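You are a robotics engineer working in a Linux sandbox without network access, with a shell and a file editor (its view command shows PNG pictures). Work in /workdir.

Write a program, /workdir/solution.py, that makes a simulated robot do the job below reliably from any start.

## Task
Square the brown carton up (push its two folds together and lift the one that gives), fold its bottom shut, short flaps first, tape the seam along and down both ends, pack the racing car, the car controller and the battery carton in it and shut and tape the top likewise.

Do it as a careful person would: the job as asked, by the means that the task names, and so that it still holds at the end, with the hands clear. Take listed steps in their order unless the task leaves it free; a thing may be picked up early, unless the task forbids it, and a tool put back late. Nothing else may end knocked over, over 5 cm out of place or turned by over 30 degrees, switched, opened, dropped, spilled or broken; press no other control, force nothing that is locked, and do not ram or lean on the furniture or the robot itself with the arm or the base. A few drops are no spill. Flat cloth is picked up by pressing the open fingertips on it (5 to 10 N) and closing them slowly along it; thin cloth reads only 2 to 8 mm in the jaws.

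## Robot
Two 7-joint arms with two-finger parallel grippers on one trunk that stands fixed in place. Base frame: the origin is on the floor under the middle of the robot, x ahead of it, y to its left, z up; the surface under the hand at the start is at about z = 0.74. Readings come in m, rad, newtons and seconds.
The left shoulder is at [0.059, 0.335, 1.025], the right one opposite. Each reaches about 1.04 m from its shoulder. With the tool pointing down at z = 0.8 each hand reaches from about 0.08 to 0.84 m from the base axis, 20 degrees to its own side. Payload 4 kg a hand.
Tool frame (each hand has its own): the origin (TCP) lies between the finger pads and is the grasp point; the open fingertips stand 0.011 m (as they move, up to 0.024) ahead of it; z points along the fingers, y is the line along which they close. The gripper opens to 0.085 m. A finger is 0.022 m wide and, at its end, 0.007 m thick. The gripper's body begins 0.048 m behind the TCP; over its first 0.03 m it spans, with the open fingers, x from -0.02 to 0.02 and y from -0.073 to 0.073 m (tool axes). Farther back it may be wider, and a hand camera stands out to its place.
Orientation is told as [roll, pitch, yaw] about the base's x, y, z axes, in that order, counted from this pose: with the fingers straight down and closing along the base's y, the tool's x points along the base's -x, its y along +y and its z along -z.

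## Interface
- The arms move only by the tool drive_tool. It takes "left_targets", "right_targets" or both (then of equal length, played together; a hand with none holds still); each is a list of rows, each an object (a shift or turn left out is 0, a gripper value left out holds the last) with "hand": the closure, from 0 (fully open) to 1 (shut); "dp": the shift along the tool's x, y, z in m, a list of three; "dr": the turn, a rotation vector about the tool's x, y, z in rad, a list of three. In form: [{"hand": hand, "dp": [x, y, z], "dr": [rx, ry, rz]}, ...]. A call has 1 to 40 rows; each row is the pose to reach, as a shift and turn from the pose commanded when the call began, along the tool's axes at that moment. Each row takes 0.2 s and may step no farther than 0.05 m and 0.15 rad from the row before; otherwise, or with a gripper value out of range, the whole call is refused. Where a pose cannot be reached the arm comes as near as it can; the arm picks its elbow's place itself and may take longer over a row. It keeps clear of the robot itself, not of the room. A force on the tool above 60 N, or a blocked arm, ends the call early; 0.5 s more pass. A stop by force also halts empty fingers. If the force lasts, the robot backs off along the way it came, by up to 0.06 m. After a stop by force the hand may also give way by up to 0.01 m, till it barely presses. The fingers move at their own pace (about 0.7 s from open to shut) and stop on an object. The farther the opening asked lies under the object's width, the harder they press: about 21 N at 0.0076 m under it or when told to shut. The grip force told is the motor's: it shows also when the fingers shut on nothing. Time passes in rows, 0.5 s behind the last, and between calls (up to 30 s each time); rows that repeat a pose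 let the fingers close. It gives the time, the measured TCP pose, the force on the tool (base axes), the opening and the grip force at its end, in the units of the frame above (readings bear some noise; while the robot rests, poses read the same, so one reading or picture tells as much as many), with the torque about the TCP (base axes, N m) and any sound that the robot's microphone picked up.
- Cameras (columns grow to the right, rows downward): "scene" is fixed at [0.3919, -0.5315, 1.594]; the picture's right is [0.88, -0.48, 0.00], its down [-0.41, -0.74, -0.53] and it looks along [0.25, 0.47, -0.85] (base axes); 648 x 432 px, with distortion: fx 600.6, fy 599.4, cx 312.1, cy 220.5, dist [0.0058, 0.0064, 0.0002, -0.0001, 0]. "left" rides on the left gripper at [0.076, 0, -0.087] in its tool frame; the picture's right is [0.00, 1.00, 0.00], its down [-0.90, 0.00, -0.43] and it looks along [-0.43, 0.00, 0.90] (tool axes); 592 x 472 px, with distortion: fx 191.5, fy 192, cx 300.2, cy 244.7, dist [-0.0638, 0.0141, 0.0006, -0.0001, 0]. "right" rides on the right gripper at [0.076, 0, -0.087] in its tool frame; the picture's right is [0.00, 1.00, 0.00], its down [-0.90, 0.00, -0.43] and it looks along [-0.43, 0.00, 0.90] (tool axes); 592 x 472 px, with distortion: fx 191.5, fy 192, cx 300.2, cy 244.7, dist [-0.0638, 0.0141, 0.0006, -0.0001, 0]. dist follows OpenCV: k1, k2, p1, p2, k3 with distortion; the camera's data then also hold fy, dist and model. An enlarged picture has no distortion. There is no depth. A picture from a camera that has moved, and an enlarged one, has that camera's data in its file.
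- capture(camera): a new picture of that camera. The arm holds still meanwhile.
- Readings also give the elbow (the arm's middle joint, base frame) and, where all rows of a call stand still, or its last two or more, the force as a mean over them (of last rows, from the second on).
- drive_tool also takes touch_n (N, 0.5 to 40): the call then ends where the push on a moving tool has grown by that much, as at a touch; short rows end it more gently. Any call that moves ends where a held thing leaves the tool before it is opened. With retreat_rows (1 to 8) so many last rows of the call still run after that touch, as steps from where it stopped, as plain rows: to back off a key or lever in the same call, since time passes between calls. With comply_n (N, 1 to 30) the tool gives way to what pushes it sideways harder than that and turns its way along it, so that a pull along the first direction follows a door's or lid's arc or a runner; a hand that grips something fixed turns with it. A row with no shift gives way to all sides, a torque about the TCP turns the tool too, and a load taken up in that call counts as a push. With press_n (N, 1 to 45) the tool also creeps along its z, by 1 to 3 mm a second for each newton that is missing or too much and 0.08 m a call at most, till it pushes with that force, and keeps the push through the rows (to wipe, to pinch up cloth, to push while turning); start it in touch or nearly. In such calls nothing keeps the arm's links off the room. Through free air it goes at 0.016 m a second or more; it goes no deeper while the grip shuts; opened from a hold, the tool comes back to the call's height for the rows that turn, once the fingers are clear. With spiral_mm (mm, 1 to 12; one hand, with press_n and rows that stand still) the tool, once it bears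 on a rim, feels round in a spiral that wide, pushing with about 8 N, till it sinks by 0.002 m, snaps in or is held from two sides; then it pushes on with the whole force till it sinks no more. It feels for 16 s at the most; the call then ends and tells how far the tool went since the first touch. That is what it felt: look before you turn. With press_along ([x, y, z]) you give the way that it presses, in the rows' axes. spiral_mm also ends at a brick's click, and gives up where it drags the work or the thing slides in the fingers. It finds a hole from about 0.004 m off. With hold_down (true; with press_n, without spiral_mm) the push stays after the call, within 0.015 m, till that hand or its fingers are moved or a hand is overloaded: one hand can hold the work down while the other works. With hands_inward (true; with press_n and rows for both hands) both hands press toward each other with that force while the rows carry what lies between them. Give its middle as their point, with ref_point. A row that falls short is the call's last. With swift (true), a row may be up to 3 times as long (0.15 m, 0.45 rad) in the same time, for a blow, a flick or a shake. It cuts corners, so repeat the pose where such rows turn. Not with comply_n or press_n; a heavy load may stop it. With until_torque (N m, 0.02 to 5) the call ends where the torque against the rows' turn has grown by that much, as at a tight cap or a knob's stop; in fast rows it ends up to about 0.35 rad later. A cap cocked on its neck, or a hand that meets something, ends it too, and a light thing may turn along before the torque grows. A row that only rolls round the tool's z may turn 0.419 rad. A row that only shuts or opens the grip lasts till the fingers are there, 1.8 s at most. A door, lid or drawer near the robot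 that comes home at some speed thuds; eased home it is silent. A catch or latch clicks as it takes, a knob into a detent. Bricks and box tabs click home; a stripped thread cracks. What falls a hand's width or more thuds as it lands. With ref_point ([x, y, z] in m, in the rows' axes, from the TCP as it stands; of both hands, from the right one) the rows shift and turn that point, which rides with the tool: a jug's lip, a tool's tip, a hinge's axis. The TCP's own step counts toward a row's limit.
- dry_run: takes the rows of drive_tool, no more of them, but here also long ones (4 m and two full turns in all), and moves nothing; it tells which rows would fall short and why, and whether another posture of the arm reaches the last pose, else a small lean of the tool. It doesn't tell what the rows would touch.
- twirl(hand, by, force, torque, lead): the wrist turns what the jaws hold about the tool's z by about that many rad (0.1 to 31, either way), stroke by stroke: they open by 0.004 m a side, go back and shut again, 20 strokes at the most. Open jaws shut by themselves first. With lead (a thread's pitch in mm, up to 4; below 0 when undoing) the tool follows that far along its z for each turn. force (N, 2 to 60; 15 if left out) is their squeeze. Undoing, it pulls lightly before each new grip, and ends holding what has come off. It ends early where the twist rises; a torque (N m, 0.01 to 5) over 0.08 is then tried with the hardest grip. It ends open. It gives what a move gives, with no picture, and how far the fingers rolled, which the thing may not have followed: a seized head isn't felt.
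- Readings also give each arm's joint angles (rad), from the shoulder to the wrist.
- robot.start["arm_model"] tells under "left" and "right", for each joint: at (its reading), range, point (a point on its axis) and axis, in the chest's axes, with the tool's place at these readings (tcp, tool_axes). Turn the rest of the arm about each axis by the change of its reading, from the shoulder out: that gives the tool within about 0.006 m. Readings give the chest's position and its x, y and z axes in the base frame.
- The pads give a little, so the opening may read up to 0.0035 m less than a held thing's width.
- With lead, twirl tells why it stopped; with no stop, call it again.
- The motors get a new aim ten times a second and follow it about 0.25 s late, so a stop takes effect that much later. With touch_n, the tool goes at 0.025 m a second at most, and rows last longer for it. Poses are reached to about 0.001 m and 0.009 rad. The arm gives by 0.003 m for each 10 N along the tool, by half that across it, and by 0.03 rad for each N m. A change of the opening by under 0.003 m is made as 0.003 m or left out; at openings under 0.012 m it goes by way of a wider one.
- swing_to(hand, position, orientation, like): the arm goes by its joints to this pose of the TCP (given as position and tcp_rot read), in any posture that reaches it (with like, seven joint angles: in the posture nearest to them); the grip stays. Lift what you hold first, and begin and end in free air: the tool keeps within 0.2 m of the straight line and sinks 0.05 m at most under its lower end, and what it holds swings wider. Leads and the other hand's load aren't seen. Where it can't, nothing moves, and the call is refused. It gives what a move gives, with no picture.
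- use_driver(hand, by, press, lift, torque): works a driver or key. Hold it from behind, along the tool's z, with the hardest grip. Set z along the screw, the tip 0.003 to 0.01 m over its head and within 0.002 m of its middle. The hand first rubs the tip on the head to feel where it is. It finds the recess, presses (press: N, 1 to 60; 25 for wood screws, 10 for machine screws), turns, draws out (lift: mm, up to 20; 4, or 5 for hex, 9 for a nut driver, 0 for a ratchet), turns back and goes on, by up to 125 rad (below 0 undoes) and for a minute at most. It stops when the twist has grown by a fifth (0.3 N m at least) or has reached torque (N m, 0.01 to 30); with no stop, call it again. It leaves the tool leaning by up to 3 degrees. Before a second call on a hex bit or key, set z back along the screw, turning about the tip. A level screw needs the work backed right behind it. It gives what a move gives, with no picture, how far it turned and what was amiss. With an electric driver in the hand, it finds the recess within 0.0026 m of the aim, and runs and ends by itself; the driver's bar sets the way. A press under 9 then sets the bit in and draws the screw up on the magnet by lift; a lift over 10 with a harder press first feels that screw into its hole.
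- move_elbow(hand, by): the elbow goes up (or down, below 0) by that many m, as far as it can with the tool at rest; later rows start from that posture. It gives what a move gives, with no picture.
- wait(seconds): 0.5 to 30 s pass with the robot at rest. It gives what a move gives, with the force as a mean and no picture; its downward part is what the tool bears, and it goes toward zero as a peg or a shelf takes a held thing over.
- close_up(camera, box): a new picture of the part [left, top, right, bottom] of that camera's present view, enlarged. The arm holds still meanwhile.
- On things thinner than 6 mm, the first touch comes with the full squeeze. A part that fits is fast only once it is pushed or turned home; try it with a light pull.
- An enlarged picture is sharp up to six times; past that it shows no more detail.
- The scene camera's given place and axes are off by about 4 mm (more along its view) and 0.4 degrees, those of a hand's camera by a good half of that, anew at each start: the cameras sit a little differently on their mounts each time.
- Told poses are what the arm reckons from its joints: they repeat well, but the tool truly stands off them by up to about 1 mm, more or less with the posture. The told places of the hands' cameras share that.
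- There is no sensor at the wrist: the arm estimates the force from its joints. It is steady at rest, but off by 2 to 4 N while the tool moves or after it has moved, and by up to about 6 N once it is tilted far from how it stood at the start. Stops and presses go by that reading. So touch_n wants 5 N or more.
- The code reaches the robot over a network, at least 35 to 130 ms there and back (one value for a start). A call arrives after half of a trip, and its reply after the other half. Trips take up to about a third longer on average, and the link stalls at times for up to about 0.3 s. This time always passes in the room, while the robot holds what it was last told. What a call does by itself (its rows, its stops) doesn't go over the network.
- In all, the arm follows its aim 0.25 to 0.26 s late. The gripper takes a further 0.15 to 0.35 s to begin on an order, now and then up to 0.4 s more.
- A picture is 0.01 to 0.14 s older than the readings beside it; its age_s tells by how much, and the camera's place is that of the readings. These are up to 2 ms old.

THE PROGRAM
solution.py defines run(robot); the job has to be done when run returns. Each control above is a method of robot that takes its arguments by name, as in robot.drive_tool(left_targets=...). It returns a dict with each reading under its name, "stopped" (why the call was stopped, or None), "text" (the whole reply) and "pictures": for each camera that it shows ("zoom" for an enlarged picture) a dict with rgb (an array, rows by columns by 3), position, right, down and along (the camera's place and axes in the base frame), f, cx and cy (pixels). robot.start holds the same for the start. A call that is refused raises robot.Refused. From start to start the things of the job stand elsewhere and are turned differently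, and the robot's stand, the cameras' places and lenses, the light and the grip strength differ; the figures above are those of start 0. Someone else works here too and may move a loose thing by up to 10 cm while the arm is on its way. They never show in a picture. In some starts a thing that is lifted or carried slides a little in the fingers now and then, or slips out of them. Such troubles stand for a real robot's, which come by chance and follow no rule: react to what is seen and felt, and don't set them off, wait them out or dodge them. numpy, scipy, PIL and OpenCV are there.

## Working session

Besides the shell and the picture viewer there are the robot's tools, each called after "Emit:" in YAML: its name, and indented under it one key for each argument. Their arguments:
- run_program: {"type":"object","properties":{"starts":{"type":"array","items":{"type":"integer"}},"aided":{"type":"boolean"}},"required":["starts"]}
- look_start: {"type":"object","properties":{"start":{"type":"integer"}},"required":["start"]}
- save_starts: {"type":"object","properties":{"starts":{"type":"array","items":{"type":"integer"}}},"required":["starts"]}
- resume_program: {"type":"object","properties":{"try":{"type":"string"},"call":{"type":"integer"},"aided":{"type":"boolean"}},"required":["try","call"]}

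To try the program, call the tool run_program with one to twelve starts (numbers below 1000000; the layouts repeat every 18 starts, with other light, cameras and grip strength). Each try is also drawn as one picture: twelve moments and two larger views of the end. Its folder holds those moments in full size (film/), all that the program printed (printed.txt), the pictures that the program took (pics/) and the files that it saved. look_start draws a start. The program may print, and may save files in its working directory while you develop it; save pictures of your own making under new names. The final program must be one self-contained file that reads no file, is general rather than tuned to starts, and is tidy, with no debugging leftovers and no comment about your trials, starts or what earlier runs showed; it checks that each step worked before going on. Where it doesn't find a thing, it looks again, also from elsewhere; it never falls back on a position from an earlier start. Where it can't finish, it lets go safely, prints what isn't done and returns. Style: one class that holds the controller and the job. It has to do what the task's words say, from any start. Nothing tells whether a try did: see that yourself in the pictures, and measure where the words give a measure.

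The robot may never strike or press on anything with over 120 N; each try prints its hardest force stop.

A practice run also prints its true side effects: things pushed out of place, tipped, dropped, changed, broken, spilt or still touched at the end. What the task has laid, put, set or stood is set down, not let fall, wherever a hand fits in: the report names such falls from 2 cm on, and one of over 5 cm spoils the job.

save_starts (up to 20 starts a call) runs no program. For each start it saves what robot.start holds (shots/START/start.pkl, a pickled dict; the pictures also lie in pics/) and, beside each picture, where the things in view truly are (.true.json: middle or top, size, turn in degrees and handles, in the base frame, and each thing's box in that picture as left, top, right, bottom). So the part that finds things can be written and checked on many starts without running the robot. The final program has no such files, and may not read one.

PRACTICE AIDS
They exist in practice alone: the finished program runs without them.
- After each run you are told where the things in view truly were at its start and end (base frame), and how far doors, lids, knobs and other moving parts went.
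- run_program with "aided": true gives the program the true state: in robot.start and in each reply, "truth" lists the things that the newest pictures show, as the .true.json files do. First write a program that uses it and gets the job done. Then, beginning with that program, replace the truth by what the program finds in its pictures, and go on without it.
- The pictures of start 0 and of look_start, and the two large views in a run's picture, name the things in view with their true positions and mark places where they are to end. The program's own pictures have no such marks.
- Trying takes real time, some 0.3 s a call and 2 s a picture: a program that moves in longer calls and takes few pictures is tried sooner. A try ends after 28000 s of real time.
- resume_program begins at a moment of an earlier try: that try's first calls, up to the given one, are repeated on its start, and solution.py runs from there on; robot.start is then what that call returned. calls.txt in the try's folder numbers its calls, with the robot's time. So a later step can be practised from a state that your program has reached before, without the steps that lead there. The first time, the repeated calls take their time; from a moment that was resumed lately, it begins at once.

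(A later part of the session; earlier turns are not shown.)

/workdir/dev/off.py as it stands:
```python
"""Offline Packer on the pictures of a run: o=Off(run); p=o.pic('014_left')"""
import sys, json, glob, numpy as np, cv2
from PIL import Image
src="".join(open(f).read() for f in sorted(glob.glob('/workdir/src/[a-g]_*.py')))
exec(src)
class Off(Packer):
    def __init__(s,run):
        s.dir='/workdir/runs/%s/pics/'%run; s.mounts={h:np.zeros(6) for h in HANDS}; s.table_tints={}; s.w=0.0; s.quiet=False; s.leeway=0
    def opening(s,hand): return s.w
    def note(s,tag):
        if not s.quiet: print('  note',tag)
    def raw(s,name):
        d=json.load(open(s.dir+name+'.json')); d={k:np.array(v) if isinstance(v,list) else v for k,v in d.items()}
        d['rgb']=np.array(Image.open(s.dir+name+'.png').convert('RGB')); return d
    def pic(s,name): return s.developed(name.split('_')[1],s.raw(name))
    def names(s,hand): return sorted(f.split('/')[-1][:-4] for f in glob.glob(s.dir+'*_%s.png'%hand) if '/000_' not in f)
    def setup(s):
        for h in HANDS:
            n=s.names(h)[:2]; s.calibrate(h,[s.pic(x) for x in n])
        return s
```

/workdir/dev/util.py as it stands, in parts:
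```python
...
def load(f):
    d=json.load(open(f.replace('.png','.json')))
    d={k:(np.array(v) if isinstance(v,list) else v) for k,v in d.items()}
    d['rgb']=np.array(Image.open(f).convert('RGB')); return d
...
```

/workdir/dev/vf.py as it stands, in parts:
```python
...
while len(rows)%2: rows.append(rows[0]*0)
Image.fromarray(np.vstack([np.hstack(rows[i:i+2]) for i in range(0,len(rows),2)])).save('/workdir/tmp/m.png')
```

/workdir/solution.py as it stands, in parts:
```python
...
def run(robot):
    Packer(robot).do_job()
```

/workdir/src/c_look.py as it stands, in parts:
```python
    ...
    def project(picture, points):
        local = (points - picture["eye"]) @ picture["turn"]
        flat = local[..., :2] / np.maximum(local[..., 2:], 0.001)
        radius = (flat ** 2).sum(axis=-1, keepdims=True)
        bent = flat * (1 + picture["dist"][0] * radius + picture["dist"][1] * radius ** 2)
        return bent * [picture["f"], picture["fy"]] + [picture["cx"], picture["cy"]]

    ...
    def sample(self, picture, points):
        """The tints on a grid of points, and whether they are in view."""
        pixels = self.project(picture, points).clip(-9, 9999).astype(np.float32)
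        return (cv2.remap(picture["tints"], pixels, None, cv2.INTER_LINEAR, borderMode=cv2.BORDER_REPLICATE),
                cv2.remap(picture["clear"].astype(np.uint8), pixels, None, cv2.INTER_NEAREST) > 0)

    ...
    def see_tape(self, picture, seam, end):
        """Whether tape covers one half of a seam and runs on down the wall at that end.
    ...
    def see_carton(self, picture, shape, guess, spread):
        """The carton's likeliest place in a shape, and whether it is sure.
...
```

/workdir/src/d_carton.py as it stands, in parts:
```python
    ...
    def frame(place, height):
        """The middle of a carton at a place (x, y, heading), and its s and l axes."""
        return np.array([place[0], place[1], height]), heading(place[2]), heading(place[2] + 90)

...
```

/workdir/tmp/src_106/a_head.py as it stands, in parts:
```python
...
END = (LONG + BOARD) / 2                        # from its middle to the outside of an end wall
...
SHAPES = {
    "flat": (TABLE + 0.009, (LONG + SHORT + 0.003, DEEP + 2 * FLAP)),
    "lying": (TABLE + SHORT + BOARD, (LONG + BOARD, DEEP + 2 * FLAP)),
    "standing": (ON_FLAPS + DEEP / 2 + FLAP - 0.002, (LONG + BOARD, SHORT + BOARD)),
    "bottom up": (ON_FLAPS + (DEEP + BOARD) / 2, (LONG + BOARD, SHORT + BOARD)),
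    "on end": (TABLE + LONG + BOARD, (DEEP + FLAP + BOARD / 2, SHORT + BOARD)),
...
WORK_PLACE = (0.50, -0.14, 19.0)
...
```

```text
truly, at the start (base frame, m): brown carton middle [0.643, -0.046, 0.742], turned -105.0 degrees; racing car middle [0.571, 0.197, 0.758], turned -90.0 degrees; brown carton inside top [0.6, -0.035, 0.828], turned -105.0 degrees; car controller middle [0.494, 0.22, 0.756], turned 88.0 degrees; battery carton middle [0.748, 0.185, 0.766], turned -16.0 degrees; brown carton back bottom flap middle [0.509, -0.186, 0.752], turned to 0.0 degrees (shut 90.0, open 0.0); brown carton front bottom flap middle [0.553, -0.022, 0.742], turned to 0.0 degrees (shut 90.0, open 0.0); brown carton left bottom flap middle [0.565, 0.011, 0.749], turned to 0.0 degrees (shut 90.0, open 0.0); brown carton back wall middle [0.6, -0.21, 0.752], turned to 178.0 degrees (shut 90.0, open 0.0); brown carton left wall middle [0.652, -0.012, 0.749], turned to 2.0 degrees (shut 90.0, open 0.0); spoiler middle [0.615, 0.355, 0.771], turned -90.0 degrees; brown carton back top flap middle [0.691, -0.234, 0.752], turned to 0.0 degrees (shut 90.0, open 0.0); lamp bar middle [0.57, 0.428, 0.76], turned -90.0 degrees; brown carton front top flap middle [0.734, -0.07, 0.742], turned to 0.0 degrees (shut 90.0, open 0.0); brown carton left top flap middle [0.739, -0.035, 0.749], turned to 0.0 degrees (shut 90.0, open 0.0)
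truly, at the end (base frame, m): brown carton middle [0.475, -0.062, 0.792], turned 20.0 degrees; spoiler middle [0.615, 0.355, 0.771], turned -90.0 degrees; lamp bar middle [0.57, 0.428, 0.76], turned -90.0 degrees; brown carton back top flap middle [0.52, -0.185, 0.843], turned to 90.3 degrees (shut 90.0, open 0.0); brown carton back wall middle [0.534, -0.225, 0.792], turned to 90.1 degrees (shut 90.0, open 0.0); brown carton left top flap middle [0.431, -0.171, 0.839], turned to 90.0 degrees (shut 90.0, open 0.0); aerial tube middle [0.65, 0.485, 0.818], turned -90.0 degrees; brown carton front top flap middle [0.49, -0.103, 0.843], turned to 90.3 degrees (shut 90.0, open 0.0); red tape gun middle [0.705, -0.469, 0.769], turned 22.0 degrees; brown carton left wall middle [0.39, -0.185, 0.792], turned to 89.9 degrees (shut 90.0, open 0.0); brown carton right top flap middle [0.579, -0.117, 0.839], turned to 90.0 degrees (shut 90.0, open 0.0); truck body middle [0.743, 0.435, 0.784], turned -90.0 degrees
truly, parts that move: brown carton back bottom flap turns from 90 (shut) to 0 (open) degrees: 0 at the start, -1.4 to 90.3 on the way, 90 at the end; brown carton front bottom flap turns from 90 (shut) to 0 (open) degrees: 0 at the start, -1.5 to 90.3 on the way, 90 at the end; brown carton left bottom flap turns from 90 (shut) to 0 (open) degrees: 0 at the start, 0 to 91.2 on the way, 89.7 at the end; brown carton back wall turns from 90 (shut) to 0 (open) degrees: 178 at the start, 45.9 to 178 on the way, 90.1 at the end; brown carton left wall turns from 90 (shut) to 0 (open) degrees: 2 at the start, 2 to 134.1 on the way, 89.9 at the end; brown carton back top flap turns from 90 (shut) to 0 (open) degrees: 0 at the start, -1.2 to 90.3 on the way, 90.3 at the end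; brown carton front top flap turns from 90 (shut) to 0 (open) degrees: 0 at the start, -1.2 to 90.3 on the way, 90.3 at the end; brown carton left top flap turns from 90 (shut) to 0 (open) degrees: 0 at the start, 0 to 90.7 on the way, 90 at the end
Trouble: a move ended early: the racing car slipped out of the fingers
Trouble: a move ended early: the tape gun slipped out of the fingers
The carton is packed and taped.

start 125: the program ran to its end; ended at 754 s after 394 calls; force stops 0; side effects: none; picture: runs/108_start125/film.png
truly, at the start (base frame, m): racing car middle [0.527, 0.148, 0.758], turned -47.0 degrees; brown carton inside top [0.649, -0.083, 0.828], turned -155.0 degrees; car controller middle [0.701, 0.164, 0.756], turned -97.0 degrees; battery carton middle [0.854, 0.141, 0.766], turned 129.0 degrees; brown carton back wall middle [0.514, -0.195, 0.752], turned to 178.0 degrees (shut 90.0, open 0.0); brown carton right wall middle [0.482, -0.21, 0.745], turned to 2.0 degrees (shut 90.0, open 0.0); brown carton back top flap middle [0.554, -0.28, 0.752], turned to 0.0 degrees (shut 90.0, open 0.0); brown carton right top flap middle [0.52, -0.291, 0.745], turned to -0.0 degrees (shut 90.0, open 0.0); brown carton back bottom flap middle [0.475, -0.11, 0.752], turned to 0.0 degrees (shut 90.0, open 0.0); brown carton right bottom flap middle [0.444, -0.128, 0.745], turned to -0.0 degrees (shut 90.0, open 0.0); spoiler middle [0.665, 0.305, 0.771], turned -90.0 degrees; lamp bar middle [0.62, 0.378, 0.76], turned -90.0 degrees; brown carton front top flap middle [0.708, -0.208, 0.742], turned to 0.0 degrees (shut 90.0, open 0.0); brown carton left wall middle [0.7, -0.108, 0.749], turned to 2.0 degrees (shut 90.0, open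 0.0); brown carton front bottom flap middle [0.629, -0.038, 0.742], turned to 0.0 degrees (shut 90.0, open 0.0); brown carton left top flap middle [0.738, -0.19, 0.749], turned to 0.0 degrees (shut 90.0, open 0.0)
truly, at the end (base frame, m): brown carton middle [0.476, -0.06, 0.792], turned 19.0 degrees; spoiler middle [0.665, 0.305, 0.771], turned -90.0 degrees; lamp bar middle [0.62, 0.378, 0.76], turned -90.0 degrees; brown carton back top flap middle [0.516, -0.184, 0.843], turned to 90.3 degrees (shut 90.0, open 0.0); brown carton back wall middle [0.529, -0.225, 0.792], turned to 89.4 degrees (shut 90.0, open 0.0); bumper middle [0.62, 0.442, 0.762], turned -90.0 degrees; red tape gun middle [0.68, -0.492, 0.769], turned 10.0 degrees; brown carton left top flap middle [0.428, -0.168, 0.839], turned to 90.0 degrees (shut 90.0, open 0.0); aerial tube middle [0.7, 0.435, 0.818], turned -90.0 degrees; brown carton front top flap middle [0.489, -0.101, 0.843], turned to 90.3 degrees (shut 90.0, open 0.0); brown carton left wall middle [0.387, -0.181, 0.792], turned to 90.6 degrees (shut 90.0, open 0.0); brown carton right top flap middle [0.577, -0.117, 0.839], turned to 90.0 degrees (shut 90.0, open 0.0)
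truly, parts that move: brown carton back wall turns from 90 (shut) to 0 (open) degrees: 178 at the start, 46 to 178 on the way, 89.4 at the end; brown carton right wall turns from 90 (shut) to 0 (open) degrees: 2 at the start, 2 to 134 on the way, 90.6 at the end; brown carton back top flap turns from 90 (shut) to 0 (open) degrees: 0 at the start, -1.5 to 90.3 on the way, 90.3 at the end; brown carton right top flap turns from 90 (shut) to 0 (open) degrees: -0 at the start, -0.1 to 90.7 on the way, 90 at the end; brown carton back bottom flap turns from 90 (shut) to 0 (open) degrees: 0 at the start, -1.5 to 90.3 on the way, 90 at the end; brown carton right bottom flap turns from 90 (shut) to 0 (open) degrees: -0 at the start, -0 to 91.6 on the way, 89.7 at the end; brown carton front top flap turns from 90 (shut) to 0 (open) degrees: 0 at the start, -1.3 to 90.3 on the way, 90.3 at the end; brown carton left wall turns from 90 (shut) to 0 (open) degrees: 2 at the start, 2 to 134 on the way, 90.6 at the end
Trouble: the fingers have not closed on the racing car
Trouble: a move ended early: the racing car slipped out of the fingers
The carton is packed and taped.

start 126: the program ran to its end; ended at 715 s after 369 calls; force stops 0; side effects: none; picture: runs/108_start126/film.png
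truly, at the start (base frame, m): racing car middle [0.758, 0.018, 0.758], turned 94.0 degrees; brown carton inside top [0.597, -0.062, 0.828], turned -178.0 degrees; car controller middle [0.68, 0.145, 0.756], turned -96.0 degrees; battery carton middle [0.83, 0.157, 0.766], turned -42.0 degrees; brown carton back top flap middle [0.431, -0.205, 0.752], turned to 0.0 degrees (shut 90.0, open 0.0); brown carton front top flap middle [0.601, -0.201, 0.742], turned to 0.0 degrees (shut 90.0, open 0.0); brown carton back wall middle [0.428, -0.111, 0.752], turned to 178.0 degrees (shut 90.0, open 0.0); brown carton left top flap middle [0.636, -0.196, 0.749], turned to 0.0 degrees (shut 90.0, open 0.0); brown carton left wall middle [0.633, -0.106, 0.749], turned to 2.0 degrees (shut 90.0, open 0.0); brown carton back bottom flap middle [0.426, -0.018, 0.752], turned to 0.0 degrees (shut 90.0, open 0.0); brown carton front bottom flap middle [0.596, -0.013, 0.742], turned to 0.0 degrees (shut 90.0, open 0.0); brown carton left bottom flap middle [0.631, -0.016, 0.749], turned to 0.0 degrees (shut 90.0, open 0.0); spoiler middle [0.665, 0.305, 0.771], turned -90.0 degrees; red tape gun middle [0.679, -0.491, 0.769], turned 10.0 degrees; lamp bar middle [0.62, 0.378, 0.76], turned -90.0 degrees; bumper middle [0.62, 0.442, 0.762], turned -90.0 degrees
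truly, at the end (base frame, m): brown carton middle [0.475, -0.06, 0.792], turned 18.0 degrees; spoiler middle [0.665, 0.305, 0.771], turned -90.0 degrees; lamp bar middle [0.62, 0.378, 0.76], turned -90.0 degrees; brown carton back top flap middle [0.514, -0.185, 0.843], turned to 90.3 degrees (shut 90.0, open 0.0); brown carton back wall middle [0.527, -0.226, 0.792], turned to 89.6 degrees (shut 90.0, open 0.0); bumper middle [0.62, 0.442, 0.762], turned -90.0 degrees; brown carton left top flap middle [0.426, -0.168, 0.839], turned to 90.0 degrees (shut 90.0, open 0.0); red tape gun middle [0.68, -0.49, 0.769], turned 10.0 degrees; aerial tube middle [0.7, 0.435, 0.818], turned -90.0 degrees; brown carton front top flap middle [0.488, -0.101, 0.843], turned to 90.3 degrees (shut 90.0, open 0.0); bumper middle [0.62, 0.492, 0.762], turned -90.0 degrees; brown carton left wall middle [0.385, -0.181, 0.792], turned to 90.4 degrees (shut 90.0, open 0.0); brown carton right top flap middle [0.576, -0.118, 0.839], turned to 90.0 degrees (shut 90.0, open 0.0)
truly, parts that move: brown carton back top flap turns from 90 (shut) to 0 (open) degrees: 0 at the start, -1.1 to 90.3 on the way, 90.3 at the end; brown carton front top flap turns from 90 (shut) to 0 (open) degrees: 0 at the start, -0.5 to 90.3 on the way, 90.3 at the end; brown carton back wall turns from 90 (shut) to 0 (open) degrees: 178 at the start, 46.8 to 178 on the way, 89.6 at the end; brown carton left top flap turns from 90 (shut) to 0 (open) degrees: 0 at the start, 0 to 90.1 on the way, 90 at the end; brown carton left wall turns from 90 (shut) to 0 (open) degrees: 2 at the start, 2 to 133.2 on the way, 90.4 at the end; brown carton back bottom flap turns from 90 (shut) to 0 (open) degrees: 0 at the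 start, -1.4 to 90.3 on the way, 90 at the end; brown carton front bottom flap turns from 90 (shut) to 0 (open) degrees: 0 at the start, -1.5 to 90.3 on the way, 90 at the end; brown carton left bottom flap turns from 90 (shut) to 0 (open) degrees: 0 at the start, 0 to 91.8 on the way, 89.7 at the end
The carton is packed and taped.

start 127: the program ran to its end; ended at 711 s after 359 calls; force stops 0; side effects: none; picture: runs/108_start127/film.png
truly, at the start (base frame, m): brown carton middle [0.553, -0.21, 0.742], turned -81.0 degrees; racing car middle [0.396, 0.012, 0.758], turned 32.0 degrees; brown carton inside top [0.508, -0.217, 0.828], turned -81.0 degrees; car controller middle [0.534, 0.037, 0.756], turned -92.0 degrees; battery carton middle [0.606, 0.02, 0.766], turned 26.0 degrees; brown carton back bottom flap middle [0.485, -0.392, 0.752], turned to 0.0 degrees (shut 90.0, open 0.0); brown carton right bottom flap middle [0.494, -0.426, 0.745], turned to -0.0 degrees (shut 90.0, open 0.0); spoiler middle [0.565, 0.205, 0.771], turned -90.0 degrees; brown carton left bottom flap middle [0.458, -0.189, 0.749], turned to 0.0 degrees (shut 90.0, open 0.0); brown carton front bottom flap middle [0.46, -0.224, 0.742], turned to 0.0 degrees (shut 90.0, open 0.0); brown carton back wall middle [0.578, -0.378, 0.752], turned to 178.0 degrees (shut 90.0, open 0.0); brown carton right wall middle [0.583, -0.413, 0.745], turned to 2.0 degrees (shut 90.0, open 0.0); brown carton left wall middle [0.547, -0.175, 0.749], turned to 2.0 degrees (shut 90.0, open 0.0); lamp bar middle [0.52, 0.278, 0.76], turned -90.0 degrees; brown carton back top flap middle [0.671, -0.364, 0.752], turned to 0.0 degrees (shut 90.0, open 0.0); brown carton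 right top flap middle [0.672, -0.399, 0.745], turned to -0.0 degrees (shut 90.0, open 0.0)
truly, at the end (base frame, m): brown carton middle [0.473, -0.063, 0.792], turned 19.0 degrees; spoiler middle [0.565, 0.205, 0.771], turned -90.0 degrees; aerial tube middle [0.6, 0.335, 0.818], turned -90.0 degrees; lamp bar middle [0.52, 0.278, 0.76], turned -90.0 degrees; bumper middle [0.52, 0.342, 0.762], turned -90.0 degrees; bumper middle [0.52, 0.392, 0.762], turned -90.0 degrees; truck body middle [0.693, 0.285, 0.784], turned -90.0 degrees; red tape gun middle [0.596, -0.587, 0.769], turned 5.0 degrees; brown carton back top flap middle [0.516, -0.187, 0.843], turned to 90.2 degrees (shut 90.0, open 0.0); brown carton back wall middle [0.53, -0.227, 0.792], turned to 90.1 degrees (shut 90.0, open 0.0); brown carton left top flap middle [0.427, -0.171, 0.839], turned to 90.0 degrees (shut 90.0, open 0.0); brown carton front top flap middle [0.487, -0.104, 0.843], turned to 90.3 degrees (shut 90.0, open 0.0); brown carton left wall middle [0.386, -0.185, 0.792], turned to 89.9 degrees (shut 90.0, open 0.0); brown carton right top flap middle [0.576, -0.12, 0.839], turned to 90.0 degrees (shut 90.0, open 0.0); post stopper middle [0.71, 0.447, 0.761], turned -90.0 degrees
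truly, parts that move: brown carton back bottom flap turns from 90 (shut) to 0 (open) degrees: 0 at the start, -1.4 to 90.3 on the way, 90 at the end; brown carton right bottom flap turns from 90 (shut) to 0 (open) degrees: -0 at the start, -0 to 91.4 on the way, 89.7 at the end; brown carton left bottom flap turns from 90 (shut) to 0 (open) degrees: 0 at the start, 0 to 91.2 on the way, 89.7 at the end; brown carton front bottom flap turns from 90 (shut) to 0 (open) degrees: 0 at the start, -1.5 to 90.3 on the way, 90 at the end; brown carton back wall turns from 90 (shut) to 0 (open) degrees: 178 at the start, 46.3 to 178 on the way, 90.1 at the end; brown carton right wall turns from 90 (shut) to 0 (open) degrees: 2 at the start, 2 to 133.7 on the way, 89.9 at the end; brown carton left wall turns from 90 (shut) to 0 (open) degrees: 2 at the start, 2 to 133.7 on the way, 89.9 at the end; brown carton back top flap turns from 90 (shut) to 0 (open) degrees: 0 at the start, -1.1 to 90.3 on the way, 90.2 at the end
The carton is packed and taped.

start 128: the program ran to its end; ended at 1234 s after 652 calls; force stops 0; side effects: none; picture: runs/108_start128/film.png
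truly, at the start (base frame, m): racing car middle [0.537, 0.05, 0.758], turned -73.0 degrees; brown carton inside top [0.585, -0.181, 0.828], turned -99.0 degrees; car controller middle [0.688, 0.058, 0.756], turned -138.0 degrees; battery carton middle [0.421, -0.045, 0.766], turned -109.0 degrees; spoiler middle [0.615, 0.205, 0.771], turned -90.0 degrees; brown carton back bottom flap middle [0.511, -0.341, 0.752], turned to 0.0 degrees (shut 90.0, open 0.0); brown carton front bottom flap middle [0.537, -0.173, 0.742], turned to 0.0 degrees (shut 90.0, open 0.0); brown carton left bottom flap middle [0.546, -0.139, 0.749], turned to 0.0 degrees (shut 90.0, open 0.0); brown carton right bottom flap middle [0.509, -0.376, 0.745], turned to -0.0 degrees (shut 90.0, open 0.0); lamp bar middle [0.57, 0.278, 0.76], turned -90.0 degrees; brown carton back wall middle [0.604, -0.355, 0.752], turned to 178.0 degrees (shut 90.0, open 0.0); brown carton left wall middle [0.635, -0.153, 0.749], turned to 2.0 degrees (shut 90.0, open 0.0); aerial tube middle [0.65, 0.335, 0.818], turned -90.0 degrees; bumper middle [0.57, 0.342, 0.762], turned -90.0 degrees; brown carton right wall middle [0.598, -0.39, 0.745], turned to 2.0 degrees (shut 90.0, open 0.0)
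truly, at the end (base frame, m): brown carton middle [0.486, -0.061, 0.792], turned 19.0 degrees; lamp bar middle [0.57, 0.278, 0.76], turned -90.0 degrees; spoiler middle [0.615, 0.205, 0.771], turned -90.0 degrees; bumper middle [0.57, 0.342, 0.762], turned -90.0 degrees; aerial tube middle [0.65, 0.335, 0.818], turned -90.0 degrees; bumper middle [0.57, 0.392, 0.762], turned -90.0 degrees; red tape gun middle [0.578, -0.612, 0.769], turned 36.0 degrees; brown carton back top flap middle [0.527, -0.185, 0.843], turned to 90.0 degrees (shut 90.0, open 0.0); brown carton left top flap middle [0.44, -0.17, 0.839], turned to 89.8 degrees (shut 90.0, open 0.0); brown carton back wall middle [0.541, -0.226, 0.792], turned to 89.1 degrees (shut 90.0, open 0.0); truck body middle [0.743, 0.285, 0.784], turned -90.0 degrees; brown carton front top flap middle [0.5, -0.102, 0.843], turned to 90.1 degrees (shut 90.0, open 0.0); brown carton left wall middle [0.399, -0.184, 0.792], turned to 90.9 degrees (shut 90.0, open 0.0); brown carton right top flap middle [0.587, -0.117, 0.839], turned to 89.8 degrees (shut 90.0, open 0.0)
truly, parts that move: brown carton back bottom flap turns from 90 (shut) to 0 (open) degrees: 0 at the start, -1.4 to 90.3 on the way, 90 at the end; brown carton front bottom flap turns from 90 (shut) to 0 (open) degrees: 0 at the start, -1.5 to 90.3 on the way, 90 at the end; brown carton left bottom flap turns from 90 (shut) to 0 (open) degrees: 0 at the start, 0 to 91.6 on the way, 89.7 at the end; brown carton right bottom flap turns from 90 (shut) to 0 (open) degrees: -0 at the start, -0 to 91.4 on the way, 89.7 at the end; brown carton back wall turns from 90 (shut) to 0 (open) degrees: 178 at the start, 46.5 to 178 on the way, 89.1 at the end;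 brown carton left wall turns from 90 (shut) to 0 (open) degrees: 2 at the start, 2 to 133.5 on the way, 90.9 at the end; brown carton right wall turns from 90 (shut) to 0 (open) degrees: 2 at the start, 2 to 133.5 on the way, 90.9 at the end; brown carton right top flap turns from 90 (shut) to 0 (open) degrees: -0 at the start, -0 to 91 on the way, 89.8 at the end
Trouble: the tape does not cover the seam and both ends
Trouble: the tape does not cover the seam and both ends
Trouble: the tape does not cover the seam and both ends
Trouble: the tape does not cover the seam and both ends
Trouble: the tape does not cover the seam and both ends
Trouble: the tape does not cover the seam and both ends
Not done: tape its top

start 129: the program ran to its end; ended at 818 s after 427 calls; force stops 0; side effects: none; picture: runs/108_start129/film.png
truly, at the start (base frame, m): brown carton middle [0.578, -0.166, 0.742], turned -74.0 degrees; racing car middle [0.471, 0.037, 0.758], turned 15.0 degrees; brown carton inside top [0.536, -0.178, 0.828], turned -74.0 degrees; car controller middle [0.657, 0.079, 0.756], turned 9.0 degrees; battery carton middle [0.759, 0.079, 0.766], turned -78.0 degrees; spoiler middle [0.615, 0.205, 0.771], turned -90.0 degrees; brown carton front bottom flap middle [0.488, -0.191, 0.742], turned to 0.0 degrees (shut 90.0, open 0.0); brown carton left bottom flap middle [0.482, -0.156, 0.749], turned to 0.0 degrees (shut 90.0, open 0.0); lamp bar middle [0.57, 0.278, 0.76], turned -90.0 degrees; brown carton back bottom flap middle [0.535, -0.355, 0.752], turned to 0.0 degrees (shut 90.0, open 0.0); aerial tube middle [0.65, 0.335, 0.818], turned -90.0 degrees; brown carton left wall middle [0.569, -0.132, 0.749], turned to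 2.0 degrees (shut 90.0, open 0.0); brown carton back wall middle [0.625, -0.329, 0.752], turned to 178.0 degrees (shut 90.0, open 0.0); brown carton right bottom flap middle [0.548, -0.387, 0.745], turned to -0.0 degrees (shut 90.0, open 0.0); bumper middle [0.57, 0.342, 0.762], turned -90.0 degrees; brown carton right wall middle [0.635, -0.363, 0.745], turned to 2.0 degrees (shut 90.0, open 0.0)
truly, at the end (base frame, m): brown carton middle [0.476, -0.06, 0.792], turned 18.0 degrees; lamp bar middle [0.57, 0.278, 0.76], turned -90.0 degrees; spoiler middle [0.615, 0.205, 0.771], turned -90.0 degrees; bumper middle [0.57, 0.342, 0.762], turned -90.0 degrees; aerial tube middle [0.65, 0.335, 0.818], turned -90.0 degrees; bumper middle [0.57, 0.392, 0.762], turned -90.0 degrees; red tape gun middle [0.544, -0.633, 0.769], turned 23.0 degrees; brown carton back top flap middle [0.516, -0.184, 0.843], turned to 90.2 degrees (shut 90.0, open 0.0); brown carton back wall middle [0.53, -0.225, 0.792], turned to 89.7 degrees (shut 90.0, open 0.0); brown carton left top flap middle [0.428, -0.168, 0.839], turned to 90.0 degrees (shut 90.0, open 0.0); truck body middle [0.743, 0.285, 0.784], turned -90.0 degrees; brown carton front top flap middle [0.49, -0.101, 0.843], turned to 90.3 degrees (shut 90.0, open 0.0); brown carton left wall middle [0.387, -0.181, 0.792], turned to 90.3 degrees (shut 90.0, open 0.0); brown carton right top flap middle [0.577, -0.117, 0.839], turned to 90.0 degrees (shut 90.0, open 0.0)
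truly, parts that move: brown carton front bottom flap turns from 90 (shut) to 0 (open) degrees: 0 at the start, -1.5 to 90.3 on the way, 90 at the end; brown carton left bottom flap turns from 90 (shut) to 0 (open) degrees: 0 at the start, 0 to 90.8 on the way, 89.7 at the end; brown carton back bottom flap turns from 90 (shut) to 0 (open) degrees: 0 at the start, -1.5 to 90.3 on the way, 90 at the end; brown carton left wall turns from 90 (shut) to 0 (open) degrees: 2 at the start, 2 to 133.3 on the way, 90.3 at the end; brown carton back wall turns from 90 (shut) to 0 (open) degrees: 178 at the start, 46.7 to 178 on the way, 89.7 at the end; brown carton right bottom flap turns from 90 (shut) to 0 (open) degrees: -0 at the start, -0 to 90.9 on the way, 89.7 at the end; brown carton right wall turns from 90 (shut) to 0 (open) degrees: 2 at the start, 2 to 133.3 on the way, 90.3 at the end; brown carton back top flap turns from 90 (shut) to 0 (open) degrees: 0 at the start, -1.1 to 90.3 on the way, 90.2 at the end
Trouble: a move ended early: the racing car slipped out of the fingers
Trouble: a move ended early: the tape gun slipped out of the fingers
The carton is packed and taped.
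```

```bash
cd /workdir; ls runs/108_start128/pics/*.png | wc -l; ls runs/108_start128/pics/*.png | xargs -n1 basename | tr '\n' ' '; cat src/e_tape.py
```

```text
144
000_left.png 000_right.png 000_scene.png 005_left.png 006_right.png 009_left.png 010_right.png 013_left.png 017_left.png 021_left.png 024_left.png 037_left.png 040_left.png 053_left.png 057_left.png 071_right.png 074_right.png 076_right.png 085_right.png 087_right.png 105_right.png 108_right.png 110_right.png 112_right.png 127_right.png 129_right.png 131_right.png 133_right.png 144_right.png 146_right.png 165_right.png 167_right.png 169_right.png 172_right.png 176_right.png 180_right.png 182_right.png 194_right.png 204_right.png 213_right.png 216_right.png 218_left.png 220_right.png 222_right.png 224_right.png 241_right.png 243_right.png 245_right.png 247_right.png 249_right.png 251_right.png 255_left.png 258_left.png 272_right.png 274_right.png 276_right.png 278_right.png 281_left.png 284_left.png 298_right.png 300_right.png 303_right.png 305_right.png 308_left.png 311_left.png 325_right.png 327_right.png 329_right.png 331_right.png 333_right.png 335_right.png 353_right.png 355_right.png 357_right.png 360_right.png 363_right.png 368_right.png 370_right.png 381_right.png 392_right.png 400_right.png 402_right.png 404_left.png 406_left.png 415_right.png 417_right.png 420_right.png 423_right.png 427_right.png 429_right.png 441_right.png 451_right.png 460_right.png 462_right.png 464_left.png 466_left.png 474_right.png 477_right.png 480_right.png 483_right.png 487_right.png 489_right.png 500_right.png 511_right.png 519_right.png 521_right.png 523_left.png 525_left.png 534_right.png 536_right.png 539_right.png 542_right.png 546_right.png 548_right.png 560_right.png 570_right.png 578_right.png 580_right.png 582_left.png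 585_left.png 593_right.png 595_right.png 598_right.png 601_right.png 605_right.png 607_right.png 619_right.png 629_right.png 637_right.png 639_right.png 641_left.png 643_left.png 652_right.png 654_right.png 657_right.png 660_right.png 664_right.png 666_right.png 677_right.png 689_right.png 697_right.png 699_right.png 701_left.png 703_left.png 
    # ------------------------------------------------------------------ taping

    def holding_gun(self, point, gun_axes, part):
        """The right hand's pose that puts a part of the gun at a point."""
        origin, turn = gun_in_hand(self.gun_slip)
        tool = gun_axes @ turn.T
        return point - tool @ (origin + turn @ part), tool

    def gun_roll(self, place):
        """Poses that slide the gun from a place to its stand and tip it up on the way.

        Its head rests on the table meanwhile, since the pads can't hold it out level.
        """
        heel = np.array([place[0], place[1], TABLE - GUN_HEEL[2]]) + spin(Z, place[2]) @ GUN_HEEL
        stand = np.array([GUN_STAND[0], GUN_STAND[1], TABLE])
        poses = []
        for share in np.linspace(0, 1, 21):
            turn = spin(Z, place[2] + share * wrap(GUN_STAND[2] - place[2]))
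            tipped = spin(X, np.interp(share, [0, 0.3, 1], [0, 8, 60]))
            poses.append(self.holding_gun(heel + share * (stand - heel), turn @ tipped, GUN_HEEL))
        return poses

    def carry_gun(self):
        """Lift the gun, however it lies, over the carton to open table.

        One that stands on edge is taken by its roll, and is tipped there toward its side plate.
        """
        def over(place, side, turn):
            point = [*place[:2], TABLE] + spin(Z, place[2]) @ GUN_HOLDS[side][0]
            return self.within_reach("right", lambda tool: (point, tool), heading(place[2] + turn))

        def choose(place):
            side = place[3]
            turn = 180 * (side != "plate")
            turn += 180 * (self.route("right", self.raised("right", over(place, side, turn), 0.25))[0] > 0.3)
            to = GUN_TIPPING if side == "edge" else GUN_REFUGE
            return over(place, side, turn), GUN_HOLDS[side][1], over(to, side, turn)

        place, pose, end = self.take("right", "tape gun", choose)
        rise = 0.17 if max(place[1], pose[0][1]) < -0.42 else 0.35
        self.go(right=[self.raised("right", pose, share * rise) for share in (0.25, 0.5, 0.75, 1)], step=0.025)
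        self.note("hanging")
        self.reach(right=shifted(end, rise * Z))
        self.go(right=shifted(end, 0.17 * Z))
        if place[3] == "edge":
            end = end[0] - 0.005 * Z, spin(heading(GUN_TIPPING[2]), 55) @ end[1]
        self.go(right=end, step=0.015)
        self.note("laid")
        self.leave_gun(GUN_REFUGE)

    def turn_gun_over(self):
        """Raise an upside-down gun by its handle's end till it hangs, turn it round and lay it down."""
        def holding(place, pitch, lean, camera, rise=0.0):
            middle, s, l = self.frame(place, TABLE + rise)
            head = middle + (GUN_HEEL[0] + ROLLER_RADIUS) * s + HANDLE_END[1] * l
            point = head + spin(l, pitch) @ (0.027 * Z + (HANDLE_END[0] + 0.03 - GUN_HEEL[0] - ROLLER_RADIUS) * s)
            return point, leaning(-s, lean, camera * s)

        place, _, _ = self.take("right", "tape gun", lambda place: (holding(place, 0, 65, 1), HANDLE_WIDTH, None))
        self.go(right=[holding(place, pitch, 65 - pitch, 1) for pitch in range(5, 66, 5)])
        self.note("raised")
        self.go(right=holding(GUN_REFUGE, 65, 0, 1, 0.04), step=0.02)
        self.note("hanging")
        self.reach(right=holding(GUN_REFUGE, 65, 0, -1, 0.04))
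        self.note("turned")
        self.go(right=holding(GUN_REFUGE, 65, 48, -1, 0.04))
        self.note("tilted")
        self.go(right=[holding(GUN_REFUGE, pitch, 48, -1) for pitch in range(65, -1, -5)], step=0.015)
        self.note("laid")
        self.leave_gun(GUN_REFUGE)

    def recover_gun(self):
        """Bring a gun that has been dropped to open table, the right way up."""
        for _ in range(5):
            place = self.find("tape gun")
            if place[3] == "plate" and self.near(place, GUN_REFUGE, 0.1, 65, 360):
                return
            if place[3] == "hub" and self.near(place, GUN_REFUGE, 0.05, 15, 360):
                self.turn_gun_over()
            else:
                self.carry_gun()
        raise RuntimeError("the tape gun does not come to lie the right way up")

    def leave_gun(self, place):
        del self.loads["right"]
        self.places["tape gun"] = place
        self.grip("right", self.opening("right") + 0.033)
        back = shifted(self.goal["right"], -0.07 * self.goal["right"][1][:, 2])
        self.go(right=[back, shifted(back, 0.09 * Z)], step=0.025)

    def take_gun(self):
        self.gun_slip = np.zeros(3)
        place, _, _ = self.take("right", "tape gun", lambda place: (self.gun_roll(place)[0], HANDLE_WIDTH, None))
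        self.gun_home = self.gun_home or place
        self.gun_seat = self.see_gun_in_hand(self.picture("right"))
        if self.gun_seat is None:
            del self.loads["right"]
            raise RuntimeError("the tape gun does not show in the hand")
        self.go(right=[shifted(pose, 0.0005 * Z) for pose in self.gun_roll(place)])
        self.lift("right", 0.05, step=0.02)

    def gun_sits_well(self):
        """Learn how the gun sits between the pads now, and tell whether it can be used so."""
        seat = self.see_gun_in_hand(self.picture("right"))
        if seat is not None:
            self.gun_slip = seat - self.gun_seat
        return seat is not None and np.all(np.abs(self.gun_slip) < (0.014, 0.008, 12))

    def check_gun(self):
        if not self.gun_sits_well():
            raise RuntimeError("the tape gun has slid too far in the fingers")

    def return_gun(self):
        """Lay the gun back where it was first taken from."""
        self.reach(right=shifted(self.gun_roll(self.gun_home)[-1], 0.05 * Z))
        self.gun_sits_well()
        path = self.gun_roll(self.gun_home)[::-1]
        self.go(right=path[0], step=0.012)
        self.go(right=path)
        self.leave_gun(self.gun_home)

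    def take_gun_away(self):
        """Break off the taping: raise the gun as far as the arm allows, swing it aside and lay it back."""
        position, tool = self.goal["right"]
        above = np.array([*position[:2], max(position[2], ON_FLAPS + 0.26)])
        self.move(right=(above, tool))
        self.move(right=(np.minimum(above, [0.6, -0.35, above[2]]), tool))
        if "right" in self.loads:
            self.return_gun()

    def gun_at(self, seam, along, rise, angle, across=0.0):
        """The pose with the roller's axis at a point of a seam and the handle at an angle above level."""
        top, s, l = seam
        head, back = cos(angle) * s - sin(angle) * Z, sin(angle) * s + cos(angle) * Z
        gun_axes = np.column_stack([head, back, np.cross(head, back)])
        return self.holding_gun(top + along * s + rise * Z + across * l, gun_axes, GUN_ROLLER)

    def tape_far_wall(self, seam):
        """Tack the tape low on the far wall and roll it up and over the edge.

        It takes only under a firm push, so the hand goes on by as much as the pads yield.
        """
        gun, wall = partial(self.gun_at, seam), END + ROLLER_RADIUS
        self.reach(right=gun(wall - 0.02, 0.03, 60, -0.15))
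        self.check_gun()
        self.go(right=[gun(wall + 0.012, 0.02, 70), gun(wall + 0.012, -0.048, 80), gun(wall + 0.008, -0.048, 90)])
        self.check_gun()
        idle = self.moment("right")
        for depth in (0.011, 0.014, 0.017, 0.020):
            self.go(right=gun(wall - depth, -0.048, 90), step=0.006)
            if (idle - self.moment("right")) @ seam[2] > 0.85:
                break
        self.note("pressed %.0f %.2f %.0f" % (depth * 1e3, (idle - self.moment("right")) @ seam[2], self.state["right_grip_force"]))
        self.go(right=gun(wall - depth - 0.002, -0.002, 90), step=0.005)
        self.note("wall")
        self.go(right=[gun(END + (ROLLER_RADIUS - press) * cos(angle), (ROLLER_RADIUS - press) * sin(angle), 90)
                       for angle, press in ((0, 0.011), (20, 0.007), (40, 0.003), (60, 0.002), (90, 0.003))])
        self.note("corner")

    def tape_top(self, seam):
        """Roll the tape along the seam. The left hand changes to behind the gun on the way."""
        gun, (top, s, l) = partial(self.gun_at, seam), seam
        self.go(right=gun(0.04, ROLLER_RADIUS - 0.003, 82), step=0.008)
        self.note("top")
        self.leave_flaps(l)
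        self.go(right=[gun(0.04 - 0.125 * k, ROLLER_RADIUS - 0.003 - 0.004 * k, 82 - 40 * k) for k in np.linspace(0, 1, 16)])
        self.note("top2")
        behind = fingertip(top + 0.06 * s + 0.02 * l, axes(-Z, -s), -Z, 0.05)
        self.go(left=[shifted(behind, 0.05 * Z + 0.15 * l), shifted(behind, 0.03 * Z)], jaws={"left": 0.05})
        self.go(left=shifted(behind, -0.010 * Z), step=0.01)
        self.go(right=[gun(-0.085 - (END - 0.085) * k, ROLLER_RADIUS - 0.006, 42 - 8 * k) for k in np.linspace(0, 1, 7)])
        self.note("edge")
        self.gun_sits_well()

    def leave_flaps(self, l):
        self.go([shifted(self.goal["left"], 0.04 * Z), shifted(self.goal["left"], 0.07 * Z + 0.19 * l)], jaws={"left": 0.06})

    def tape_near_wall(self, seam):
        """Roll the tape down the near wall and tip the blade onto it there.

        The roller goes round the edge at a distance, or it would wedge itself on top. A low handle
        keeps the blade off the wall, but it has to pass the shoulder.
        """
        gun, wall = partial(self.gun_at, seam), -END - ROLLER_RADIUS
        low = 32 if seam[0][2] > ON_FLAPS else 27
        self.go(right=[gun(wall + 0.004, 0.011, 32), gun(wall - 0.005, 0.006, low), gun(wall - 0.005, -0.006, low)], step=0.005)
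        self.note("round")
        self.go(right=gun(wall + 0.006, -0.006, low), step=0.004)
        self.note("in")
        self.go(right=gun(wall + 0.008, -0.041, low), step=0.005)
        self.note("down")
        self.sounds = []
        self.go(right=gun(wall + 0.003, -0.041, 46))
        for angle in (50, 53, 56, 59):
            self.go(right=gun(wall + 0.003, -0.041, angle))
            self.note("cut%d" % angle)
            if "snap" in "".join(self.sounds):
                break
        self.tape_laid = True
        self.go(right=gun(wall - 0.025, -0.04, angle), step=0.01)
        self.leave_flaps(seam[2])
        self.go(right=[gun(wall - 0.02, 0.03, 60), gun(-0.05, 0.04, 50, -0.16)])
        self.note("off")
```

View /workdir/runs/108_start128/film.png

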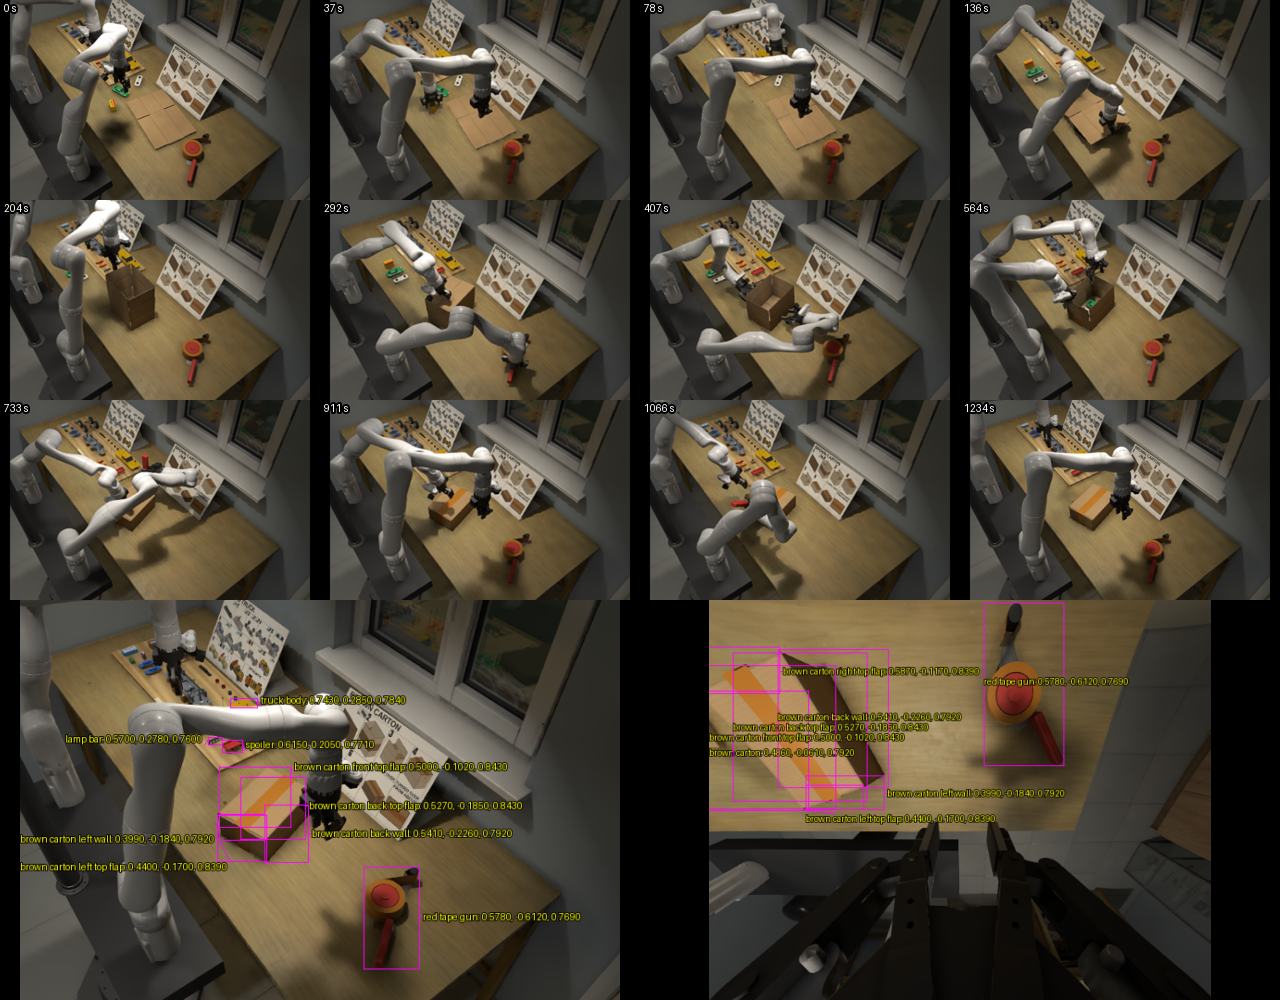

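```bash
cd /workdir/dev; cat > tck2.py <<'EOF'
from off import *
o=Off(sys.argv[1]); o.quiet=True; o.setup(); ims=[]
for a in sys.argv[2:]:
    c,n,shape,end=a.split(','); shape=shape.replace('_',' ')
    place,sure=o.see_carton(o.pic(c),shape,WORK_PLACE,16); seam=o.frame(place,SHAPES[shape][0]); p=o.pic(n)
    r=o.see_tape(p,seam,int(end)); print(n,np.round(place,3),sure,r,np.round(o.taped*100))
    u,v=o.project(p,seam[0]+int(end)*END*seam[1]).astype(int); im=p['rgb'][max(v-80,0):v+80,u-110:u+110].astype(float)
    im=(255*(im/ np.percentile(im,97)).clip(0,1)**0.55).astype(np.uint8); ims.append(cv2.resize(im,(440,320),interpolation=cv2.INTER_CUBIC))
while len(ims)%3: ims.append(ims[0]*0)
Image.fromarray(np.vstack([np.hstack(ims[i:i+3]) for i in range(0,len(ims),3)])).save('/workdir/tmp/m.png')
EOF
python3 tck2.py 108_start128 216_right,218_left,bottom_up,-1 402_right,404_left,shut,-1 402_right,406_left,shut,-1 462_right,464_left,shut,-1 699_right,701_left,shut,-1 699_right,703_left,shut,-1
```

```text
218_left [ 0.496 -0.145 19.584] True True [87. 86. 85. 82. 77. 72.  9.  6.  6.]
404_left [ 0.502 -0.143 18.957] True False [88. 86. 85. 82. 78. 73. 14. 10. 11.]
406_left [ 0.502 -0.143 18.957] True False [87. 85. 83. 79. 73. 67. 21. 14. 12.]
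464_left [ 0.503 -0.143 19.1  ] True False [88. 87. 85. 83. 77. 72. 12. 11.  8.]
701_left [ 0.513 -0.144 19.32 ] True False [89. 88. 86. 83. 78. 73. 10.  8.  6.]
703_left [ 0.513 -0.144 19.32 ] True False [87. 85. 83. 79. 75. 68. 21. 17. 15.]
```

View /workdir/tmp/m.png

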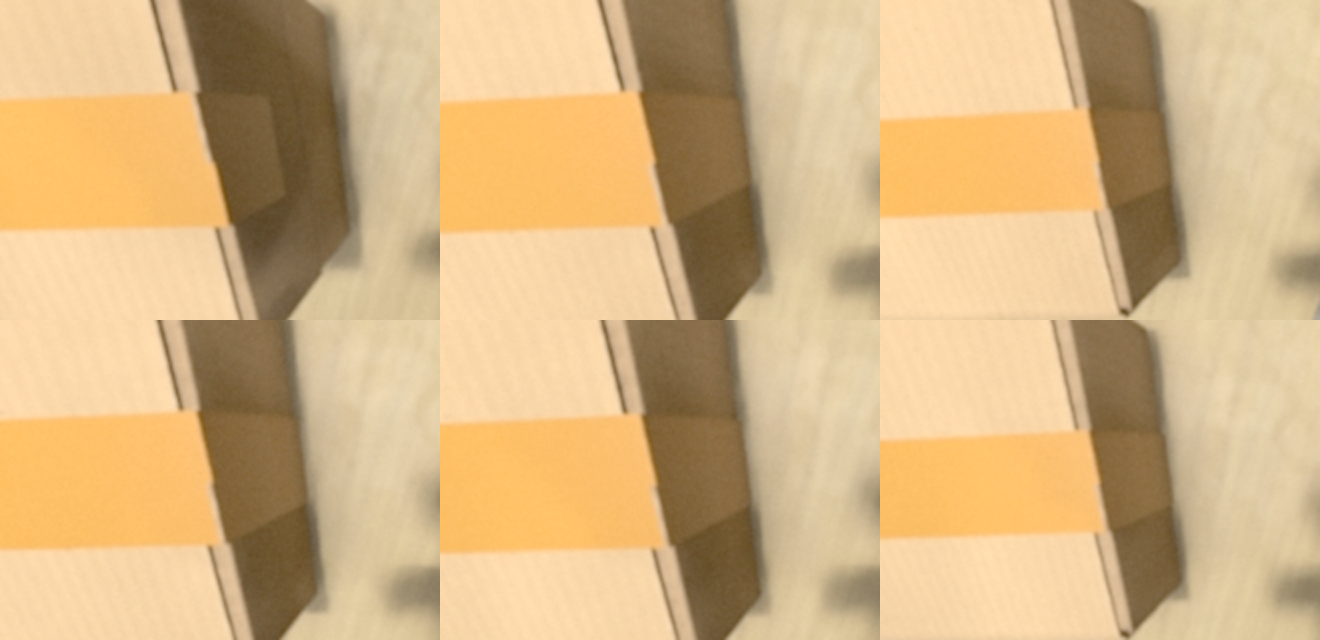

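```bash
cd /workdir/dev; cat > tdat.py <<'EOF'
from off import *
import os,pickle
from multiprocessing import Pool
def one(d):
    r=os.path.basename(d); o=Off(r); o.quiet=True; out=[]
    try: o.setup()
    except Exception: return out
    names=sorted(o.names('left')+o.names('right')); pos={n:np.array(json.load(open(o.dir+n+'.json'))['position']) for n in names}
    near=[i for i,n in enumerate(names) if 'left' in n and pos[n][0]<0.36 and -0.3<pos[n][1]<-0.15 and pos[n][2]<1.2]
    hov=max(i for i,n in enumerate(names) if 'left' in n and pos[n][1]>0.1)
    for i in near:
        if i-1 in near: continue
        shape='bottom up' if pos[names[i]][2]>1.03 else 'shut'
        place,sure=o.see_carton(o.pic(names[i-1]),shape,WORK_PLACE,16)
        if not sure: continue
        top,S,l=o.frame(place,SHAPES[shape][0])
        for k in range(i,min(i+4,len(names))):
            n=names[k]; end=-1 if 'left' in n else 1
            if abs((pos[n]-top)@S*end-0.22)>0.04 or abs((pos[n]-top)@l)>0.06: break
            p=o.pic(n); run=np.arange(-END,0.10,0.001)[:,None,None]; ac=np.arange(-0.07,0.0701,0.001)[:,None]
            t,_=o.sample(p,top+end*(END+run.clip(None,0))*S-run.clip(0)*Z+ac*l)
            out.append(dict(run=r,name=n,shape=shape,end=end,t=t.astype(np.float32),ok=o.see_tape(p,(top,S,l),end),table=o.table_tints[n.split('_')[1]]))
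    return out
R=sum(Pool(8).map(one,[d for a in ('079','083','084','086','093','108') for d in sorted(glob.glob('/workdir/runs/'+a+'*'))]),[])
pickle.dump(R,open('/workdir/tmp/tdat.pkl','wb')); print(len(R),[(r['run'],r['name']) for r in R if not r['ok']])
EOF
time python3 tdat.py
```

```text
303 [('079_start37', '385_left'), ('084_start84', '216_left'), ('084_start84', '219_left'), ('086_start104', '219_right'), ('086_start104', '221_right'), ('086_start104', '281_right'), ('086_start104', '283_right'), ('086_start105', '240_left'), ('086_start105', '242_left'), ('108_start128', '404_left'), ('108_start128', '406_left'), ('108_start128', '464_left'), ('108_start128', '466_left'), ('108_start128', '523_left'), ('108_start128', '525_left'), ('108_start128', '582_left'), ('108_start128', '585_left'), ('108_start128', '641_left'), ('108_start128', '643_left'), ('108_start128', '701_left'), ('108_start128', '703_left')]
real	0m28.440s
user	0m49.037s
sys	0m5.168s
```

```bash
cd /workdir/dev; cat > tan.py <<'EOF'
import pickle,numpy as np,cv2
from PIL import Image
import matplotlib; matplotlib.use('Agg')
import matplotlib.pyplot as plt
R=pickle.load(open('/workdir/tmp/tdat.pkl','rb')); E=122
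def feats(t,a,b):
    p=np.median(t[E+a:E+b],axis=0)   # across profile
    return p
fig,ax=plt.subplots(2,3,figsize=(16,9))
for r in R:
    for (a,b,kind) in ((15,40,'pos'),(70,92,'neg')):
        if kind=='neg' and r['shape']!='bottom up': continue
        p=feats(r['t'],a,b); I=lambda x:np.mean(p[70+x-2:70+x+3],axis=0)
        d=np.array([I(-15)-I(-35),I(15)-I(35)])
        col='b' if kind=='neg' else 'g' if r['ok'] else 'm' if '128' in r['run'] else 'r'
        k=0 if r['end']<0 else 1
        m=d.mean(axis=0)
        ax[k,0].plot(m[0]+m[1],m[2],'.',color=col); ax[k,1].plot(m[0],m[1],'.',color=col)
        f=d@[1,1,1]; ax[k,2].plot(f[0],f[1],'.',color=col)
for a in ax.ravel(): a.grid()
plt.tight_layout(); plt.savefig('/workdir/tmp/m.png',dpi=80)
EOF
python3 tan.py
```

```text
Traceback (most recent call last):
  File "/workdir/dev/tan.py", line 3, in <module>
    import matplotlib; matplotlib.use('Agg')
    ^^^^^^^^^^^^^^^^^
ModuleNotFoundError: No module named 'matplotlib'
```

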